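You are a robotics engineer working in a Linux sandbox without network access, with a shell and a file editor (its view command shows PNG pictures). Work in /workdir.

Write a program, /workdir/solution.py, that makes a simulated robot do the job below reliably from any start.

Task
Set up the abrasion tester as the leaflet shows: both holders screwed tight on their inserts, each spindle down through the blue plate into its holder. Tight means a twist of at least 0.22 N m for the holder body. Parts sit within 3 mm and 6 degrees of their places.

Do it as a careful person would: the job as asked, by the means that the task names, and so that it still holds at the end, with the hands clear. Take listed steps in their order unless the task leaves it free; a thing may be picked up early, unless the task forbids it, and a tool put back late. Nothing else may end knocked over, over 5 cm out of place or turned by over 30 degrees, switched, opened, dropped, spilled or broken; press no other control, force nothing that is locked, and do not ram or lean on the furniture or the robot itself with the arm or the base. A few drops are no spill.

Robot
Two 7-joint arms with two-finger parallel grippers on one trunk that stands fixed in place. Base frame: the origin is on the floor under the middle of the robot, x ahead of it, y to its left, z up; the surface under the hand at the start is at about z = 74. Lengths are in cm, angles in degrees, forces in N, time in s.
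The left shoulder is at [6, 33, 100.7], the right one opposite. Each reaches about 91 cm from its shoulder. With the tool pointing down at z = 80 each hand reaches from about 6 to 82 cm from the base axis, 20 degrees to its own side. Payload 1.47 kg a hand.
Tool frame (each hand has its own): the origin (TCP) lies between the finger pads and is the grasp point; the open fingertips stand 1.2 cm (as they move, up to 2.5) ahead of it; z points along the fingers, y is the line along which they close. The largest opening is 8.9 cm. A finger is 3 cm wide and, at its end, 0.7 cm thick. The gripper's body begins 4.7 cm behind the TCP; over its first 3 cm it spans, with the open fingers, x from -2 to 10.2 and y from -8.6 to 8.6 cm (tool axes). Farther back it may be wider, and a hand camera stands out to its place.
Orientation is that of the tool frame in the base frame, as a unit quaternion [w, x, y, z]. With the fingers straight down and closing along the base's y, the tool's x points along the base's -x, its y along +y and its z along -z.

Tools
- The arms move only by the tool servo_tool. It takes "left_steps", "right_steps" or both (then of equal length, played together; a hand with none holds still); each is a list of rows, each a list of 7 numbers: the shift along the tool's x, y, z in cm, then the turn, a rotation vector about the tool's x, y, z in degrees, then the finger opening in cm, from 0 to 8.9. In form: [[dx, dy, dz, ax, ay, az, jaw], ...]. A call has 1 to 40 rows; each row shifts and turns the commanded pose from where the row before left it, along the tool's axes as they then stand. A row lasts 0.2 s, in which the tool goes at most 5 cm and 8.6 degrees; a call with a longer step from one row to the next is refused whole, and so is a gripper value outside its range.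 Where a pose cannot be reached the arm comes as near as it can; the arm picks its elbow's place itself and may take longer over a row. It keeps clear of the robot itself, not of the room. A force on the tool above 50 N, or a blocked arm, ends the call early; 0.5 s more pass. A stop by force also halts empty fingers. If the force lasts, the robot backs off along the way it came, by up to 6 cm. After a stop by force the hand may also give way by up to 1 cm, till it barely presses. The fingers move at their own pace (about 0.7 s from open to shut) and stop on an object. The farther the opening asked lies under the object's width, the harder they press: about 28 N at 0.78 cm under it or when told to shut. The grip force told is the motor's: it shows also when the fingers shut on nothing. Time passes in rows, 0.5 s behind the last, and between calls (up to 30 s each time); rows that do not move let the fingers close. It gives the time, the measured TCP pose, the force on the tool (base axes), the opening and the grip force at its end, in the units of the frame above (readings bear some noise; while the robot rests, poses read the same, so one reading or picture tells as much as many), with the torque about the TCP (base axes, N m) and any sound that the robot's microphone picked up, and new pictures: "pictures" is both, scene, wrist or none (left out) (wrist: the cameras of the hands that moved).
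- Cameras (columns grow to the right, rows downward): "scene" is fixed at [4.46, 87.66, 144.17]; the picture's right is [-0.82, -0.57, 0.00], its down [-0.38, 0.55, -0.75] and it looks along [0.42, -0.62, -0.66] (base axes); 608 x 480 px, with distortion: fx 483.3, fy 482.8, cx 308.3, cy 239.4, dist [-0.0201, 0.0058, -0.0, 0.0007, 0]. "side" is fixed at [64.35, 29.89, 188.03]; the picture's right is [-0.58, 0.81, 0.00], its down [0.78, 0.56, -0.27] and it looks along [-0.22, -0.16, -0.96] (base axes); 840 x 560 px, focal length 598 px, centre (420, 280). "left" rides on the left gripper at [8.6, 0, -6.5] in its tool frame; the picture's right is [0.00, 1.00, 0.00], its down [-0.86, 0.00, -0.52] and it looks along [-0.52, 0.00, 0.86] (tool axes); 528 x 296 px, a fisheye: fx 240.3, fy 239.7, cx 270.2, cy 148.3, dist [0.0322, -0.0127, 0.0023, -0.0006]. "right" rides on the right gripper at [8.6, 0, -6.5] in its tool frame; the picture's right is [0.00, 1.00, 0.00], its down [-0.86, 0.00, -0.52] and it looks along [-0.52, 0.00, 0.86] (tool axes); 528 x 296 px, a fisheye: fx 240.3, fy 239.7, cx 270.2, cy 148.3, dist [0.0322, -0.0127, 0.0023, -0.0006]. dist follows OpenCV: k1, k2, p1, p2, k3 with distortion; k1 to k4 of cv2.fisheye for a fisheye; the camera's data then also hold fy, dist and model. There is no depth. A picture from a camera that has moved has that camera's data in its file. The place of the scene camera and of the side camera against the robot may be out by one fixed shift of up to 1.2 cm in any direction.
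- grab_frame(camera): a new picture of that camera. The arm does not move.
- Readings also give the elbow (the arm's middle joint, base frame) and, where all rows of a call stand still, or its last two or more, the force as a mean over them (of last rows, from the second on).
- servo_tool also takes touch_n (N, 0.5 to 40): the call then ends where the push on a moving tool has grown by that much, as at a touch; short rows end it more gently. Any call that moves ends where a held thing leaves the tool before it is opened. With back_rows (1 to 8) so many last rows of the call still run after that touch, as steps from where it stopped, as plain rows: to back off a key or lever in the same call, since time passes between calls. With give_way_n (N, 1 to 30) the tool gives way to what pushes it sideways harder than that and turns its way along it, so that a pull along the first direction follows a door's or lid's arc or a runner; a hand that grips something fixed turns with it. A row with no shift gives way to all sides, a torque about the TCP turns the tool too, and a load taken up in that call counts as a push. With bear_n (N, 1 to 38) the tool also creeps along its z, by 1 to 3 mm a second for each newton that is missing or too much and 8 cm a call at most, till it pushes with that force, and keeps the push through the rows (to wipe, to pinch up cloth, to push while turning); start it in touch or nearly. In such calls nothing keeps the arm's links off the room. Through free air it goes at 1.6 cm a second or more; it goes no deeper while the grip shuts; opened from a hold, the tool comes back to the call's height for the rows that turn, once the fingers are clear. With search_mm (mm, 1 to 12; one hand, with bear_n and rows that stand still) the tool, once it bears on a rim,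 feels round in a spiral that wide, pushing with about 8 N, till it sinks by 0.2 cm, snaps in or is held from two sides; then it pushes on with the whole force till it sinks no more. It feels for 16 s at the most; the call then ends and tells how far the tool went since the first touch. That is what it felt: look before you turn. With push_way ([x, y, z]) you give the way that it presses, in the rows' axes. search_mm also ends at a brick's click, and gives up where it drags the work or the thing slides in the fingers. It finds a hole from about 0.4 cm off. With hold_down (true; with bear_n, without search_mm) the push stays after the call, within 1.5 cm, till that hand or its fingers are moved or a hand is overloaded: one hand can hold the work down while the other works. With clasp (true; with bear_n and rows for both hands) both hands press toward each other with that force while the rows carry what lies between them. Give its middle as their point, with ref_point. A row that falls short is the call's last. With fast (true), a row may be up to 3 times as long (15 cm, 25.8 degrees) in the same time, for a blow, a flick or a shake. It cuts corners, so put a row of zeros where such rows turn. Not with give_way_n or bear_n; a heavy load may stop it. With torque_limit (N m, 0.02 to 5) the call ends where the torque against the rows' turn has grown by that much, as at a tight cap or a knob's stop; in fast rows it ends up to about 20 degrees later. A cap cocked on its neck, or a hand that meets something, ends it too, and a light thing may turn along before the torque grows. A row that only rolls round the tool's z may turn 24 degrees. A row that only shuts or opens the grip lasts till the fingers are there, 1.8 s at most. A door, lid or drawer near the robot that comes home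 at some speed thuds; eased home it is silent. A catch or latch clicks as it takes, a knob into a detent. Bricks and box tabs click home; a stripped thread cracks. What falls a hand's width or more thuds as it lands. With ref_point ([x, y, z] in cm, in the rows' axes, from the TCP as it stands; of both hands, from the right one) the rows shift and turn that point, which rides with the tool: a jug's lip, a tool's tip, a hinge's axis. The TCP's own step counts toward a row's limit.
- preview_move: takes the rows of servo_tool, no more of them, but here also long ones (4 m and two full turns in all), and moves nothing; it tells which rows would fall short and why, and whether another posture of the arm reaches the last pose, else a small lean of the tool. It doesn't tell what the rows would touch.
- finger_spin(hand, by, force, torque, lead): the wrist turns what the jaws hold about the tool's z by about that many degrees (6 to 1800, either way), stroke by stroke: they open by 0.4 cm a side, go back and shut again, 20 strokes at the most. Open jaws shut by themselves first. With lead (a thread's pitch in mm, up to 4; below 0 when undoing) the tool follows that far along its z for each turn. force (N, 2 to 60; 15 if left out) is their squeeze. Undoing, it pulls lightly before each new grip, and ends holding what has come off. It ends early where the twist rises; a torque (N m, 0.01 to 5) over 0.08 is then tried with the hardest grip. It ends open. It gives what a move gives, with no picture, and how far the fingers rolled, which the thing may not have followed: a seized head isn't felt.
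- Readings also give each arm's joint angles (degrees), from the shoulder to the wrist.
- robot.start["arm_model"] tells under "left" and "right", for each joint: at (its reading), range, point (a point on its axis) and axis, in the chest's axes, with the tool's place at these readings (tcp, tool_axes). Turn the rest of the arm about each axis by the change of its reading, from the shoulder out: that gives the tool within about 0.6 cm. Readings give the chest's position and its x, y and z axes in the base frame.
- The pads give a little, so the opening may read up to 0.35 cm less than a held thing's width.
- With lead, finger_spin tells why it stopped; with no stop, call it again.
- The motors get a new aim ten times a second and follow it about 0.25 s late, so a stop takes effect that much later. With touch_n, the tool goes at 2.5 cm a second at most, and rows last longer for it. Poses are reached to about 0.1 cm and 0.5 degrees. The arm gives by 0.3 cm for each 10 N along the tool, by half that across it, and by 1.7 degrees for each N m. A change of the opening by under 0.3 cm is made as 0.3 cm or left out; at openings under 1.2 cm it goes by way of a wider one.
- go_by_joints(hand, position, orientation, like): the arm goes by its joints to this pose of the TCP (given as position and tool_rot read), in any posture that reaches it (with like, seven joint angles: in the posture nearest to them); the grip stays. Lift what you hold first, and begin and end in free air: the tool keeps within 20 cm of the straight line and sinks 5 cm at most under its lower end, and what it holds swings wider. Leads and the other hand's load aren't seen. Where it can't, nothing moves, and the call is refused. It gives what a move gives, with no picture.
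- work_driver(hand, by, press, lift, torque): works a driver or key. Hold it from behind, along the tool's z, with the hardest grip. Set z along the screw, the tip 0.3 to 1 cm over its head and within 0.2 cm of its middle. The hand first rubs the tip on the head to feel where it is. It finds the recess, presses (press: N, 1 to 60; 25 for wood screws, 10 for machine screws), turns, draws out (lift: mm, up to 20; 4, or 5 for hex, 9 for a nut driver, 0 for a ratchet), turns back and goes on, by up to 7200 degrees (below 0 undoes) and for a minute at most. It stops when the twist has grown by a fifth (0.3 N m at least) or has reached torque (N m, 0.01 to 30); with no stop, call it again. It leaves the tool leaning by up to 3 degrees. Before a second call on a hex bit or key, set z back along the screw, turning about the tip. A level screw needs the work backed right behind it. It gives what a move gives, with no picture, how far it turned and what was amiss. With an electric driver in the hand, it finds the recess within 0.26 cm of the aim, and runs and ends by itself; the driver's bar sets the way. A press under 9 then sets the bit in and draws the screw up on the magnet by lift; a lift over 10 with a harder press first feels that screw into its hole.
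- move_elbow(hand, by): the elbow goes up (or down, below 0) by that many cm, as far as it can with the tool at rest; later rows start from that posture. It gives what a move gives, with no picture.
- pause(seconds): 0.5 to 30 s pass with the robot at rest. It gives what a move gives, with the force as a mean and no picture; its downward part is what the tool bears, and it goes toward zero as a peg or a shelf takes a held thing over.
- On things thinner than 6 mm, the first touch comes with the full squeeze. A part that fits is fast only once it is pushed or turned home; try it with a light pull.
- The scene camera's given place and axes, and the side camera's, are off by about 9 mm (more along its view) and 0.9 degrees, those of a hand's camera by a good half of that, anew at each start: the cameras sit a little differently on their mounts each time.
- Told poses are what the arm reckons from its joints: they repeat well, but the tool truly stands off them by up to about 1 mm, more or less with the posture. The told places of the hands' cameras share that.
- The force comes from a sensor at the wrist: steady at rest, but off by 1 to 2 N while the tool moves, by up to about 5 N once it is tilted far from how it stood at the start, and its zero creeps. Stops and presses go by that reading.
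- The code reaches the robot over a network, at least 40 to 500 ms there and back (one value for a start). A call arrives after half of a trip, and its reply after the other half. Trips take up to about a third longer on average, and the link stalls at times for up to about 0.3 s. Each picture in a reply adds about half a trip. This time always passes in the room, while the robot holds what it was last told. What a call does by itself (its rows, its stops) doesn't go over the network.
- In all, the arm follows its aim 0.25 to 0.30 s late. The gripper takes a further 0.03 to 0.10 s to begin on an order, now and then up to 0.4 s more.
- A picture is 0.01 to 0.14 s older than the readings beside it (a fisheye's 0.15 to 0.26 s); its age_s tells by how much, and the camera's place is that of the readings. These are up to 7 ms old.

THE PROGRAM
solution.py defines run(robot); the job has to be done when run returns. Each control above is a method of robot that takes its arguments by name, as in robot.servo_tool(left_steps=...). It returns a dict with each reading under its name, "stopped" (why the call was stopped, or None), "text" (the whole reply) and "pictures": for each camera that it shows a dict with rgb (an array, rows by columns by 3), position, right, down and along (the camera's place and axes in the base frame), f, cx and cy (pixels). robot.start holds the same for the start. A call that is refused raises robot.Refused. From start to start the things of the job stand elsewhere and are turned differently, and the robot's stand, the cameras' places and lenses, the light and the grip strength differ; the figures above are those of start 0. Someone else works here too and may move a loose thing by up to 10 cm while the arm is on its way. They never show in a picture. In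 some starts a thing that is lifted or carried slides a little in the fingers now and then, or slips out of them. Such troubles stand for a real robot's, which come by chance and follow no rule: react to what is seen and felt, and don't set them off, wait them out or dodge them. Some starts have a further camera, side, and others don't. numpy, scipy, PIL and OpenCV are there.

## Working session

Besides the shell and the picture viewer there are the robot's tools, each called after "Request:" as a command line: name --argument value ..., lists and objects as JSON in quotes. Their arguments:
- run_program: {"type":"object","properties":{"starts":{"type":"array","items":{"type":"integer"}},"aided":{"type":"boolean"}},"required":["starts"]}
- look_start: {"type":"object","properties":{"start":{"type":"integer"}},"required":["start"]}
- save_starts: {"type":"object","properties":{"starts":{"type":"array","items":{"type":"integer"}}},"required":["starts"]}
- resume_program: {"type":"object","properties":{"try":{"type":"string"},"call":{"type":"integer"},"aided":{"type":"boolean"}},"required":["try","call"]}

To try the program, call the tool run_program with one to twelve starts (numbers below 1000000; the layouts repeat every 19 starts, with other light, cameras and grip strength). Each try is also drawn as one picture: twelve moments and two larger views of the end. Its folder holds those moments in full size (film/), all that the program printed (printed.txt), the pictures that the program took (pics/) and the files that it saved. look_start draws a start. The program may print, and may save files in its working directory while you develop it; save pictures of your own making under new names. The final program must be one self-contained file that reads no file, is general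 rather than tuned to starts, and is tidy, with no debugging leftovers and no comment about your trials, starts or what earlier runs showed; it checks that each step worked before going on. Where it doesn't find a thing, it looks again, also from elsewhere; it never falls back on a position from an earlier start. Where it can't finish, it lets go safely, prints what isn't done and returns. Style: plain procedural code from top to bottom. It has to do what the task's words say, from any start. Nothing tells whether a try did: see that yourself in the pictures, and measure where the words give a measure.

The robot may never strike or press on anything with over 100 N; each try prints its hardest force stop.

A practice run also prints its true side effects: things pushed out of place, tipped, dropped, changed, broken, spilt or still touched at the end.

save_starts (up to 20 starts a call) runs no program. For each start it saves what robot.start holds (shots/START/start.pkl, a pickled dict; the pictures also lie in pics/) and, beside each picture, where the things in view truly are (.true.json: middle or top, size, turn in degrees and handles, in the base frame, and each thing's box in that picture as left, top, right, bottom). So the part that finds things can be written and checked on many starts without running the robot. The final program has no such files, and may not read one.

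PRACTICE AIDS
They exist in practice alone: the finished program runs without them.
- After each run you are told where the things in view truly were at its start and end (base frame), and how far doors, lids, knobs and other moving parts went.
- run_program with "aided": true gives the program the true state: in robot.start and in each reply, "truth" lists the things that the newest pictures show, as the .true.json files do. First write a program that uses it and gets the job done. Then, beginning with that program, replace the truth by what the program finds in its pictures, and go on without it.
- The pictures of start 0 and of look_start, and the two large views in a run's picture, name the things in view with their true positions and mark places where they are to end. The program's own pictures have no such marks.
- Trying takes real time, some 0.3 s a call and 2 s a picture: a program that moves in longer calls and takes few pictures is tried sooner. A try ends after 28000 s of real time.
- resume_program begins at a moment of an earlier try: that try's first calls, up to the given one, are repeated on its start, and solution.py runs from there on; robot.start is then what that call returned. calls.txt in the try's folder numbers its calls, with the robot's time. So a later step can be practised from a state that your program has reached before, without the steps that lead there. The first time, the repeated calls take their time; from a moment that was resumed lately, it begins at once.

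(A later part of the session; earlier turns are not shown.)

```bash
cd /workdir && cat motion.py
```

```text
import itertools
from contextlib import suppress

import cv2
import numpy as np
from scipy.ndimage import gaussian_filter1d, maximum_filter1d
from scipy.optimize import least_squares
from scipy.spatial.transform import Rotation

HANDS = ("left", "right")
BENCH = 74.0
BENCH_MIDDLE = (60, 17)
BENCH_HALF_SIZE = (44, 68)

# Per kind of part (cm): the width that is gripped, the height of the fingertips over the
# part's foot, how much wider the fingers open, and the part's radius and height.
PARTS = {
    "ring": dict(width=0.8, tips=0.2, spare=1.7, radius=6.0, height=1.4),
    "cup": dict(width=4.8, tips=0.2, spare=1.6, radius=2.4, height=1.4),
    "insert": dict(width=1.2, tips=0.75, spare=1.6, radius=1.9, height=1.9),
    "body": dict(width=2.1, tips=2.05, spare=1.6, radius=2.2, height=3.3),
    "ball": dict(width=1.9, tips=0.25, spare=1.4, radius=0.95, height=1.9),
    "plate": dict(width=1.6, tips=0.8, spare=1.8, radius=14.4, height=3.2),
    "spindle": dict(width=0.8, tips=6.7, spare=1.7, radius=1.0, height=9.6),
    "weight": dict(width=5.0, tips=0.3, spare=1.6, radius=2.5, height=2.7),
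}

# For a part that lies in any way: the width that is gripped, how far up its axis the pads may meet
# it, and the slant (degrees) from which it still falls back on its foot.
RESCUES = {
    "ring": (0.8, [0.85], 10), "cup": (4.8, [0.75], 55), "insert": (3.8, [0.3], 50), "body": (4.3, [1.3], 30),
    "ball": (1.9, [0.95], 180), "plate": (1.6, [2.2], 10), "spindle": (0.8, [8.2, 9.2, 3.2, 1.2], 0), "weight": (5.0, [1.35], 30),
}

# The tester's base in its own frame: origin on the bench under its middle, x along its
# length, y toward the three pins.
DISCS = [(7.8, -2.0), (-7.8, -2.0)]
BALL_CUPS = [(11.2, 5.7), (-11.2, 5.7), (0.0, -4.0)]
PINS = [(5.5, 6.0), (-5.5, 6.0), (0.0, 4.7)]
CRANKS = [(x + 0.7, y) for x, y in PINS]
BUSHINGS = [(7.8, -2.9), (-7.8, -2.9)]

# The leaflet's steps: the part, the thing that it goes on, its places in that thing's frame, and
# three heights over the bench: of its foot in place, of the first thing that the foot can meet
# on the way down, and of a ledge that the fingertips cannot pass.
STEPS = [
    ("ring", "base", DISCS, 3.4, 5.5, 4.8),
    ("cup", "base", DISCS, 4.8, 4.8, 0),
    ("insert", "cup", [(0, 0)], 5.1, 6.2, 6.35),
    ("body", "cup", [(0, 0)], 5.9, 7.0, 0),
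    ("ball", "base", BALL_CUPS, 7.65, 8.4, 8.45),
    ("plate", "base", [(0, 0.9)], 9.6, 10.8, 0),
    ("spindle", "plate", BUSHINGS, 7.7, 12.2, 0),
    ("weight", "plate", BUSHINGS, 13.85, 17.3, 0),
]

COUNTS = dict(leaflet=1, stand=1, plate=1, ring=2, weight=2, cup=2, body=2, insert=2, ball=3)
SOCKETS = (4.0, 8.6)
STAND_TOP = 0.6
RING_WALL = 5.6
PARKED_JOINTS = [-51, -20, 0, 120, 0, 80, 0]
HANDLE_LENGTH = 5.2
GRIP_GIVE = 1.0
SWEEP_SHIFTS = (0, 6, -6)
TOLERANCES = dict(ring=0.5, cup=0.22, body=0.7, ball=1.0)
SHOULDER = 1.95
THREAD_TRAVEL = 0.35
HARD_PUSH = 42
LONGEST_LAG = 3.7
TIGHT = 0.26
AWKWARD = 18
UPRIGHT = Rotation.identity()
LEANS = (0, 7, -7, 12, -15, 16, 22, -22, 30, -30, 37, 45, 52, 60)

state = {}


class Trouble(Exception):
    """A step went wrong in a way that may be tried again."""


class GiveUp(Exception):
    """The job cannot be finished."""


# ---------------------------------------------------------------- arms

def command(name, **arguments):
    try:
        state["reply"] = getattr(state["robot"], name)(**arguments)
    except state["robot"].Refused as refusal:
        raise Trouble(f"the robot refused a move ({refusal})")
    return state["reply"]


def reading(hand, name):
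    return np.array(state["reply"][f"{hand}_{name}"], float)


def tool_pose(hand):
    w, x, y, z = reading(hand, "tool_rot")
    return reading(hand, "position"), Rotation.from_quat([x, y, z, w])


def wrap(angle):
    return (angle + 180) % 360 - 180


def about_z(angle):
    return Rotation.from_euler("z", angle, degrees=True)


def attitude(yaw, lean=0.0):
    """Fingers down, the camera on the side given by yaw, the fingers leaning toward that side."""
    return Rotation.from_euler("ZYX", [yaw, -lean, 180], degrees=True)


def yaw_and_lean(hand):
    x, y, z = tool_pose(hand)[1].as_matrix().T
    return np.degrees(np.arctan2(y[0], -y[1])), np.degrees(np.arctan2(x[2], -z[2]))


def shoulder(hand):
    return np.array(state["robot"].start["arm_model"][hand]["point"][0]) + state["robot"].start["chest position"]


def bearing(hand, position):
    """Direction from the shoulder; the wrist is in the middle of its range at this yaw."""
    away = position - shoulder(hand)
    return np.degrees(np.arctan2(away[1], away[0]))


def unit_across(vector, axis):
    across = vector - (vector @ axis) * axis
    return across / (np.linalg.norm(across) + 1e-9)


def wrist_joint(hand, position, rotation):
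    axis = rotation.apply([0, 0, 1])
    back = position - 24.7 * axis
    return back + 7.6 * unit_across(shoulder(hand) - back, axis)


def stretch(hand, position, rotation):
    """Distance from the shoulder to the wrist joint; the straight arm measures 64.9."""
    return np.linalg.norm(wrist_joint(hand, position, rotation) - shoulder(hand))


def fingertip(gap):
    """How far the fingertips stand ahead of the TCP at this opening."""
    return np.sqrt(5.5 ** 2 - (gap / 2 - 0.9) ** 2) - 3.0


def play(hand, rows, **options):
    """Sends rows (without their finger opening) in as many calls as it takes."""
    rows = [[*map(float, row), state["jaw"][hand]] for row in rows]
    for first in range(0, len(rows), 40):
        reply = command("servo_tool", **{hand + "_steps": rows[first:first + 40]}, **options)
        if reply["stopped"]:
            break
    return reply["stopped"]


def still(count):
    return [[0] * 6] * count


def set_jaw(hand, opening):
    state["jaw"][hand] = float(np.clip(opening, 0, 8.9))
    play(hand, still(4))


def path_to(hand, position, yaw, lean, pace):
    """Poses from here to there; the wrist turns the way that stays inside its range."""
    here, (yaw_now, lean_now) = reading(hand, "position"), yaw_and_lean(hand)
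    wrist = reading(hand, "joint angles")[6] * (1 if hand == "left" else -1) + bearing(hand, here)
    yaw_now = wrist + wrap(yaw_now - wrist)
    yaw = bearing(hand, position) + wrap(yaw - bearing(hand, position))
    count = int(max(np.linalg.norm(position - here) / pace, np.hypot(yaw - yaw_now, lean - lean_now) / 7.5)) + 1
    return [(here + t * (position - here), attitude(yaw_now + t * (yaw - yaw_now), lean_now + t * (lean - lean_now)))
            for t in np.arange(1, count + 1) / count]


def holds(hand, width):
    return abs(reading(hand, "finger_gap") - width) < 0.35 and reading(hand, "grasp_force") > 5


def lose_hold(hand):
    """Notes that the hand's part is loose again, about where it was held."""
    thing, state["held"][hand] = state["held"][hand], None
    position, rotation = tool_pose(hand)
    foot = position + rotation.apply(thing["grip"]["in_tool"])
    thing.update(at=np.r_[foot[:2], BENCH], yaw=thing["yaw"] + yaw_and_lean(hand)[0] - thing["grip"]["take_yaw"], tilt=UPRIGHT)


def follow(hand, poses, touch=None, slack=1.0):
    """Takes the hand through these poses; with touch, tells whether it met something."""
    rows = [[*r0.inv().apply(p1 - p0), *(r0.inv() * r1).as_rotvec(degrees=True)]
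            for (p0, r0), (p1, r1) in zip([tool_pose(hand)] + poses, poses)]
    stopped = play(hand, rows + still(1), **({"touch_n": touch} if touch else {}))
    thing, position = state["held"][hand], reading(hand, "position")
    if thing and not holds(hand, thing["grip"]["width"]):
        lose_hold(hand)
        raise Trouble(f"the {thing['kind']} slipped out")
    if stopped and touch:
        return True
    if stopped or np.linalg.norm(position - poses[-1][0]) > slack:
        raise Trouble(f"the {hand} arm did not get to {poses[-1][0].round()}")
    return False


def move(hand, position, yaw=None, lean=None, pace=4.0, touch=None):
    """Moves in a straight line, by pace (cm) a row."""
    if yaw is None:
        yaw, lean = yaw_and_lean(hand)
    return follow(hand, path_to(hand, np.array(position, float), yaw, lean, pace), touch)


def rise(hand, by, pace=2.0):
    move(hand, reading(hand, "position") + [0, 0, by], pace=pace)


def settle(hand, position, yaw, lean, pace=4.0):
    """Moves, then takes out what the arm's own error has left."""
    for _ in range(4):
        here, rotation = tool_pose(hand)
        if np.linalg.norm(here - position) < 0.06 and (rotation.inv() * attitude(yaw, lean)).magnitude() < 0.006:
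            break
        move(hand, position, yaw, lean, pace)


def nudge(hand, shift, tilt=(0, 0, 0), spin=0.0, count=1, **options):
    """Shifts and tilts the commanded pose (base axes) and rolls the tool, keeping any push."""
    into_tool = tool_pose(hand)[1].inv()
    row = np.r_[into_tool.apply(shift), into_tool.apply(tilt)[:2], spin] / count
    return play(hand, [row] * count + still(3), **options)


# ---------------------------------------------------------------- keeping clear

def things_of(kind):
    return [thing for thing in state["things"] if thing["kind"] == kind]


def orientation(thing):
    return thing.get("tilt", UPRIGHT) * about_z(thing["yaw"])


def axis_of(thing):
    return orientation(thing).apply([0, 0, 1])


def slant(thing):
    return np.degrees(np.arccos(np.clip(axis_of(thing)[2], -1, 1)))


def placed_at(thing, points):
    """Points of a thing's own frame in the robot's frame."""
    return orientation(thing).apply(np.array(points, float)) + thing["at"]


def block(thing, x, y, half_x, half_y, radius, height):
    """An upright obstacle with a rounded rectangle as its plan."""
    return [*placed_at(thing, [x, y, height]), thing["yaw"], half_x, half_y, radius]


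def blocks_of(thing):
    kind = thing["kind"]
    if slant(thing) > 1:
        radius, height = PARTS[kind]["radius"], PARTS[kind]["height"]
        return [[*placed_at(thing, [0, 0, z])[:2], placed_at(thing, hull(kind))[:, 2].max(), 0, 0, 0, radius]
                for z in np.linspace(0, height, 6)]
    if kind == "base":
        return ([block(thing, 0, 0, 15.8, 9.3, 0, 3.4)] + [block(thing, x, y, 0, 0, 5.2, 4.8) for x, y in DISCS]
                + [block(thing, x, y, 0, 0, 1.3, 8.4) for x, y in BALL_CUPS]
                + [block(thing, x, y, 0, 0, 1.5, 9.1) for x, y in CRANKS]
                + [block(thing, x, y, 0, 0, 0.6, 10.8) for x, y in PINS])
    if kind == "stand":
        return [block(thing, 0, 0, 11.2, 2.8, 0, STAND_TOP)] + [block(thing, x, 0, 0, 0, 1.3, 3.6) for x in SOCKETS]
    if kind == "leaflet":
        return [block(thing, (17.3 + k) / 2, 0, (16.7 - k) / 2, 22, 0, 1.8 * (k + 1)) for k in range(16)]
    if kind == "plate":
        return ([block(thing, 0, 0, 12.8, 6.6, 0, 0.5), block(thing, 0, 0, 2.6, 0.8, 0, 3.2)]
                + [block(thing, x, -2.9, 0, 0, 1.2, 2.6) for x in (-7.8, 7.8)])
    if kind == "spindle":
        return [block(thing, 0, 0, 0, 0, 1.0, 6.2), block(thing, 0, 0, 0, 0, 0.42, 9.6)]
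    return [block(thing, 0, 0, 0, 0, PARTS[kind]["radius"], PARTS[kind]["height"])]


def obstacles(without=None):
    found = [b for thing in state["things"] if thing is not without for b in blocks_of(thing)]
    return np.array(found + [[*shoulder(hand)[:2], 135, 0, 0, 0, 12] for hand in HANDS])


def grid(xs, ys, zs):
    return np.array(list(itertools.product(xs, ys, zs)), float)


def finger_points(gap, side):
    sections = [(0, 1.5, 0.7), (0.9, 1.5, 0.7), (1.7, 1.5, 1.4), (3, 1.5, 1.4), (4, 2, 3.3), (5.5, 2, 3.6), (7, 2, 4.2)]
    return np.vstack([grid(np.linspace(-wide, wide, 5), side * (gap / 2 + np.linspace(0, thick, 3)), [fingertip(gap) - back])
                      for back, wide, thick in sections])


def gripper_points(gap):
    """Points on the fingers, the housing and the camera, in the tool frame."""
    around = np.radians(np.arange(0, 360, 9))
    housing = [np.c_[size * 5.2 * np.cos(around), size * 6.2 * np.sin(around), np.full(40, z)]
               for size, z in ((0.55, -7.6), (0.7, -7.6), (0.85, -7.6), *[(1, z) for z in (-7.6, -8.6, -10, -12, -14, -17, -20)])]
    camera = grid(np.linspace(3, 10.4, 6), np.linspace(-2.2, 2.2, 4), (-4.7, -8, -11))
    return np.vstack([finger_points(gap, 1), finger_points(gap, -1), *housing, camera])


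def with_wrist(hand, position, rotation, points):
    """Points of the tool frame in the robot's frame, and the underside of the wrist joint."""
    underside = grid(*[np.linspace(-4, 4, 5)] * 2, [-6]) + wrist_joint(hand, position, rotation)
    return np.vstack([rotation.apply(points) + position, underside])


def load_points(kind, grip):
    """The outline of a held part, in the tool frame; the plate counts as a disc."""
    points = np.vstack([circle(radius, 0)[:, 0] for radius in (14.4, 10, 5)]) if kind == "plate" else hull(kind)
    return grip["in_tool"] + attitude(0, grip["lean"]).inv().apply(points)


def distances_in_plan(points, blocks):
    offset = points[:, None, :2] - blocks[:, :2]
    cos, sin = np.cos(np.radians(blocks[:, 3])), np.sin(np.radians(blocks[:, 3]))
    along = np.maximum(abs(offset[..., 0] * cos + offset[..., 1] * sin) - blocks[:, 4], 0)
    across = np.maximum(abs(offset[..., 1] * cos - offset[..., 0] * sin) - blocks[:, 5], 0)
    return np.hypot(along, across) - blocks[:, 6]


def clearances(points, blocks):
    """Least distance of the points from each block."""
    return np.maximum(distances_in_plan(points, blocks), points[:, 2:] - blocks[:, 2]).min(0)


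def clear_height(hand, position, rotation):
    """The least height of the TCP at which the hand and its load pass over everything at that place."""
    thing = state["held"][hand]
    points = gripper_points(state["jaw"][hand])
    points = with_wrist(hand, position, rotation, np.vstack([points, load_points(thing["kind"], thing["grip"])]) if thing else points)
    blocks = obstacles(without=thing)[:-len(HANDS)]
    lacking = np.max(blocks[:, 2] - points[:, 2:], where=distances_in_plan(points, blocks) < 1.8, initial=BENCH - points[:, 2].min())
    return position[2] + lacking + 1.8


def upright(start, height, rotation):
    """Poses straight up or down from a place, and a short rest at the end."""
    count = int(abs(height - start[2]) / 2) + 1
    return [(np.r_[start[:2], z], rotation) for z in [*np.linspace(start[2], height, count + 1)[1:], height]]


def travel(hand, position, yaw, lean, pace=4.0):
    """Goes up, across and down, clear of all things; a load is carried no higher than it has to be."""
    here, rotation = tool_pose(hand)
    path = [(here, rotation)] + path_to(hand, np.r_[position[:2], here[2]], yaw, lean, pace)
    lowest = here[2] if state["held"][hand] else max(min(here[2], BENCH + 17), position[2])
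    heights = np.array([max(lowest, clear_height(hand, *pose)) for pose in path])
    heights[[0, -1]] = np.maximum(heights[[0, -1]], [here[2], position[2]])
    heights = maximum_filter1d(heights, 3)
    heights = np.minimum(np.maximum.accumulate(heights), np.maximum.accumulate(heights[::-1])[::-1])
    heights = np.max(heights - 2.5 * abs(np.arange(len(path))[:, None] - np.arange(len(path))), axis=1)
    across = [(np.r_[p[:2], height], r) for (p, r), height in zip(path[1:], heights[1:])]
    follow(hand, upright(here, heights[0], rotation) + across + across[-1:], slack=np.inf)
    if np.linalg.norm(reading(hand, "position") - across[-1][0]) > 4:
        inward = (shoulder(hand) + [35, 0, 0] - reading(hand, "position")) * [1, 1, 0]
        nudge(hand, 10 * inward / max(np.linalg.norm(inward), 10), count=5, touch_n=5)
        raise Trouble(f"the {hand} arm cannot reach {position.round()}")
    if abs(reading(hand, "joint angles")[2]) > 25:
        command("move_elbow", hand=hand, by=30)
    if np.linalg.norm(reading(hand, "position") - position) > 0.5:
        move(hand, position, yaw, lean, pace=2.0)


def arm_astray(hand, by):
    """Tells if the elbow has sunk by that much, or the wrist has twisted over."""
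    joints = reading(hand, "joint angles")
    return abs(joints[2]) > by or abs(joints[4]) > by + 20 or joints[5] < 10


def park(hand):
    """Takes the hand to its own side of the bench, out of the other arm's way, with the elbow up."""
    spot = shoulder(hand) + [24, 30 if hand == "left" else -30, 2]
    for _ in range(2):
        if np.linalg.norm(reading(hand, "position") - spot) > 3:
            with suppress(Trouble):
                travel(hand, spot, bearing(hand, spot), 0)
    if arm_astray(hand, 20) or np.linalg.norm(reading(hand, "position") - spot) > 3:
        x, y, z, w = attitude(bearing(hand, spot)).as_quat().tolist()
        command("go_by_joints", hand=hand, position=spot.tolist(), orientation=[w, x, y, z], like=PARKED_JOINTS)


def take_turn(hand):
    park(HANDS[1 - HANDS.index(hand)])
    if arm_astray(hand, 50):
        park(hand)


# ---------------------------------------------------------------- choosing grips

def make_grip(hand, width, pad, height, aside, lean, take_lean):
    """The spot `pad` of the tool frame meets the part `height` up its axis and `aside` from it.

    The part is taken at take_lean and stands upright when the tool has the lean `lean`."""
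    in_tool = np.add(pad, [0, aside, 0]) + attitude(0, lean).inv().apply([0, 0, -height])
    return dict(hand=hand, width=width, pad=np.array(pad), height=height, aside=aside, lean=lean, take_lean=take_lean, in_tool=in_tool)


def take_position(thing, grip, yaw):
    rotation, axis = attitude(yaw, grip["take_lean"]), axis_of(thing)
    across = unit_across(rotation.apply([0, 1, 0]), axis)
    return thing["at"] + grip["height"] * axis - grip["aside"] * across - rotation.apply(grip["pad"])


def release_point(kind, goal):
    """Where the part's foot is when the fingers let go: in its place, or as deep as the ledge lets them."""
    return np.r_[goal["at"][:2], max(goal["at"][2], goal["ledge"] - PARTS[kind]["tips"])]


def swept_points(kind, width):
    return np.vstack([gripper_points(width + extra) for extra in (0, PARTS[kind]["spare"])])


def pose_cost(hand, position, yaw, lean, points, blocks):
    """How awkward this pose of the hand is; infinite if it cannot be taken."""
    rotation = attitude(yaw, lean)
    reach = [stretch(hand, position + [0, 0, up], rotation) for up in (0, 14)]
    turn = abs(wrap(yaw - bearing(hand, position)))
    if reach[0] > 63.7 or reach[1] > 64.8 or min(reach) < 17 or turn > 170:
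        return np.inf
    points = with_wrist(hand, position, rotation, points)
    lowest = points[:, 2].min()
    gaps = clearances(points, blocks[(blocks[:, 2] > lowest) & (distances_in_plan(position[None], blocks)[0] < 35)])
    if lowest < BENCH + 0.1 or np.any(gaps < -0.25):
        return np.inf
    failed = sum(3 / (1 + (wrap(yaw - tried_yaw) / 40) ** 2 + ((lean - tried_lean) / 40) ** 2)
                 for arm, place, tried_yaw, tried_lean in state["misses"] if arm == hand and np.linalg.norm((place - position)[:2]) < 4)
    return (3 * np.sum(np.maximum(1.5 - gaps, 0) ** 2) + 300 * np.sum(np.maximum(0.12 - gaps, 0)) + 0.4 * max(max(reach) - 59, 0)
            + 0.2 * max(28 - min(reach), 0) + (turn / 150) ** 4 + turn / 600 + 0.6 * max(turn - 150, 0) + failed)


def leaving_costs(thing, grip, goal, yaws):
    """For each yaw, how awkward it is to set the part in its place with this grip."""
    blocks, points = obstacles(without=thing), swept_points(thing["kind"], grip["width"])
    blocks = blocks[np.hypot(*(blocks[:, :2] - goal["at"][:2]).T) > 1]
    positions = [release_point(thing["kind"], goal) - attitude(yaw, grip["lean"]).apply(grip["in_tool"]) for yaw in yaws]
    return np.array([pose_cost(grip["hand"], position, yaw, grip["lean"], points, blocks) for position, yaw in zip(positions, yaws)])


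def ways_to_hold(thing, width):
    """The width between the fingers, how far from the part's axis they meet, and the yaws that will do."""
    x, y, _ = axis_of(thing)
    around = np.arange(0, 360, 10) + np.degrees(np.arctan2(y, x))
    if thing["kind"] == "plate":
        return [(width, 0, thing["yaw"] + np.array([0, 180])), (HANDLE_LENGTH, 0, thing["yaw"] + np.array([90, 270]))]
    return [(width, aside, around) for aside in ((RING_WALL, -RING_WALL) if thing["kind"] == "ring" else (0,))]


def upright_grip(thing, goal):
    """The best grip with which a standing part goes straight to the goal."""
    kind, best = thing["kind"], dict(cost=np.inf)
    blocks = obstacles(without=thing)
    blocks = blocks[np.hypot(*(blocks[:, :2] - thing["at"][:2]).T) > 1]
    for lean, hand, (width, aside, yaws) in itertools.product((0, 12, 20, 28, 36), HANDS, ways_to_hold(thing, PARTS[kind]["width"])):
        handicap = (lean / 10) ** 1.5 + 5 * (width == HANDLE_LENGTH)
        if handicap > best["cost"]:
            continue
        from_corner = 1.5 if lean == 0 or kind in ("plate", "spindle") else 1.0
        height = PARTS[kind]["tips"] + from_corner * np.sin(np.radians(lean))
        grip = make_grip(hand, width, [from_corner - 1.5, 0, fingertip(width)], height, aside, lean, lean)
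        points = swept_points(kind, width)
        taking = np.array([pose_cost(hand, take_position(thing, grip, yaw), yaw, lean, points, blocks) for yaw in yaws])
        if np.isinf(taking.min()):
            continue
        later = yaws + goal["yaw"] - thing["yaw"] if kind == "plate" else yaws
        leaving = leaving_costs(thing, grip, goal, later)
        first, second = [np.argmin(taking + leaving)] * 2 if kind == "plate" else (taking.argmin(), leaving.argmin())
        cost = handicap + taking[first] + leaving[second]
        if cost < best["cost"]:
            best = dict(grip, cost=cost, take_yaw=yaws[first], leave_yaw=later[second])
    return best


def all_grips(thing):
    """The ways to take a part as it lies, each at its best yaw and with the cost of taking it so."""
    kind, axis, blocks = thing["kind"], axis_of(thing), obstacles(without=thing)
    girth, heights, _ = RESCUES[kind]
    sideways = (0,) if kind in ("ring", "plate", "spindle") else (0, 0.5, -0.5, 1, -1)
    grips = {}
    for width, aside, yaws in ways_to_hold(thing, girth):
        points = swept_points(kind, width)
        for yaw, take_lean in itertools.product(yaws, LEANS):
            forward, across, up = about_z(-yaw).apply(axis)
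            askew, lean = np.degrees(np.arcsin(abs(across))), wrap(take_lean + np.degrees(np.arctan2(forward, up)))
            if askew > 21 or (kind in ("ring", "plate") and not -20 < lean < 40):
                continue
            for hand, height, x, depth in itertools.product(HANDS, heights, sideways, (1.3, 0.7, 0.45, 0.25)):
                cost = (askew / 9) ** 2 + (take_lean / 35) ** 2 + abs(x) + 0.6 / depth + 3 * (width == HANDLE_LENGTH or height != heights[0])
                alike = hand, height, round(lean / 7)
                to_beat = grips.get(alike, dict(cost=np.inf))["cost"]
                if cost < to_beat:
                    grip = make_grip(hand, width, [x, 0, fingertip(width) - depth], height, aside, lean, take_lean)
                    cost += pose_cost(hand, take_position(thing, grip, yaw), yaw, take_lean, points, blocks)
                    if cost < to_beat:
                        grips[alike] = dict(grip, cost=cost, take_yaw=yaw)
    return list(grips.values())


def lying_spindle_grip(thing, goal, grips):
    """The best grip with which a lying spindle can be stood straight into its place."""
    best, yaws = dict(cost=np.inf), np.arange(0, 360, 10)
    for grip in grips:
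        if -45 < grip["lean"] < 92 and grip["height"] > 8:
            leaving = leaving_costs(thing, grip, goal, yaws)
            cost = grip["cost"] + leaving.min() + (grip["lean"] / 45) ** 2
            if cost < best["cost"]:
                best = dict(grip, cost=cost, leave_yaw=yaws[leaving.argmin()])
    return best


def free_spots(thing):
    """The roomiest places on the bench that lie between the parts' first places, central ones first."""
    spots = np.array([(a + b) / 2 for a, b in itertools.combinations_with_replacement(state["first places"], 2)])
    room = distances_in_plan(spots, obstacles(without=thing)).min(1) - PARTS[thing["kind"]]["radius"] - 4 * (thing["kind"] == "spindle")
    merit = np.minimum(room, 6) - 10 * (room < 1) - np.hypot(spots[:, 0] - 50, spots[:, 1]) / 12
    chosen = []
    for spot in spots[np.argsort(-merit)]:
        if all(np.linalg.norm(spot - other) > 8 for other in chosen):
            chosen.append(spot)
    return chosen[:5]


def slant_cost(kind, degrees):
    """What it means to leave a part on the bench at this slant: a spindle can only lie, the rest should stand."""
    if kind == "spindle":
        return abs(degrees - 90) / 3
    return 0 if kind == "ball" else degrees / 12 + 8 * (degrees > RESCUES[kind][2])


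def aside_grip(thing, grips):
    """The best grip, spot and pose with which a part is set on the bench, as near to upright as it can be."""
    kind, best = thing["kind"], dict(cost=np.inf)
    blocks, spots = obstacles(without=thing), free_spots(thing)
    options = [(grip["cost"] + slant_cost(kind, abs(wrap(grip["lean"] - lean))) + (lean / 35) ** 2, k, lean)
               for k, grip in enumerate(grips) for lean in (*LEANS, np.clip(grip["lean"], -30, 60))]
    for least, k, lean in sorted(options):
        if least > best["cost"] - 0.5:
            break
        grip = grips[k]
        points, load = swept_points(kind, grip["width"]), load_points(kind, grip)
        lowest_of_load, lowest_of_hand = (attitude(0, lean).apply(p)[:, 2].min() for p in (load, points))
        drop = max(lowest_of_load - lowest_of_hand + 0.15, 0)
        for (rank, spot), yaw in itertools.product(enumerate(spots), range(0, 360, 20)):
            position = np.r_[(spot - attitude(yaw, lean).apply(load.mean(0)))[:2], BENCH + 0.15 - min(lowest_of_load, lowest_of_hand)]
            cost = least + 4 * drop + 0.2 * rank + pose_cost(grip["hand"], position, yaw, lean, points, blocks)
            if cost < best["cost"]:
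                best = dict(grip, cost=cost, leave_yaw=yaw, leave_lean=lean, leave_position=position)
    return best
```

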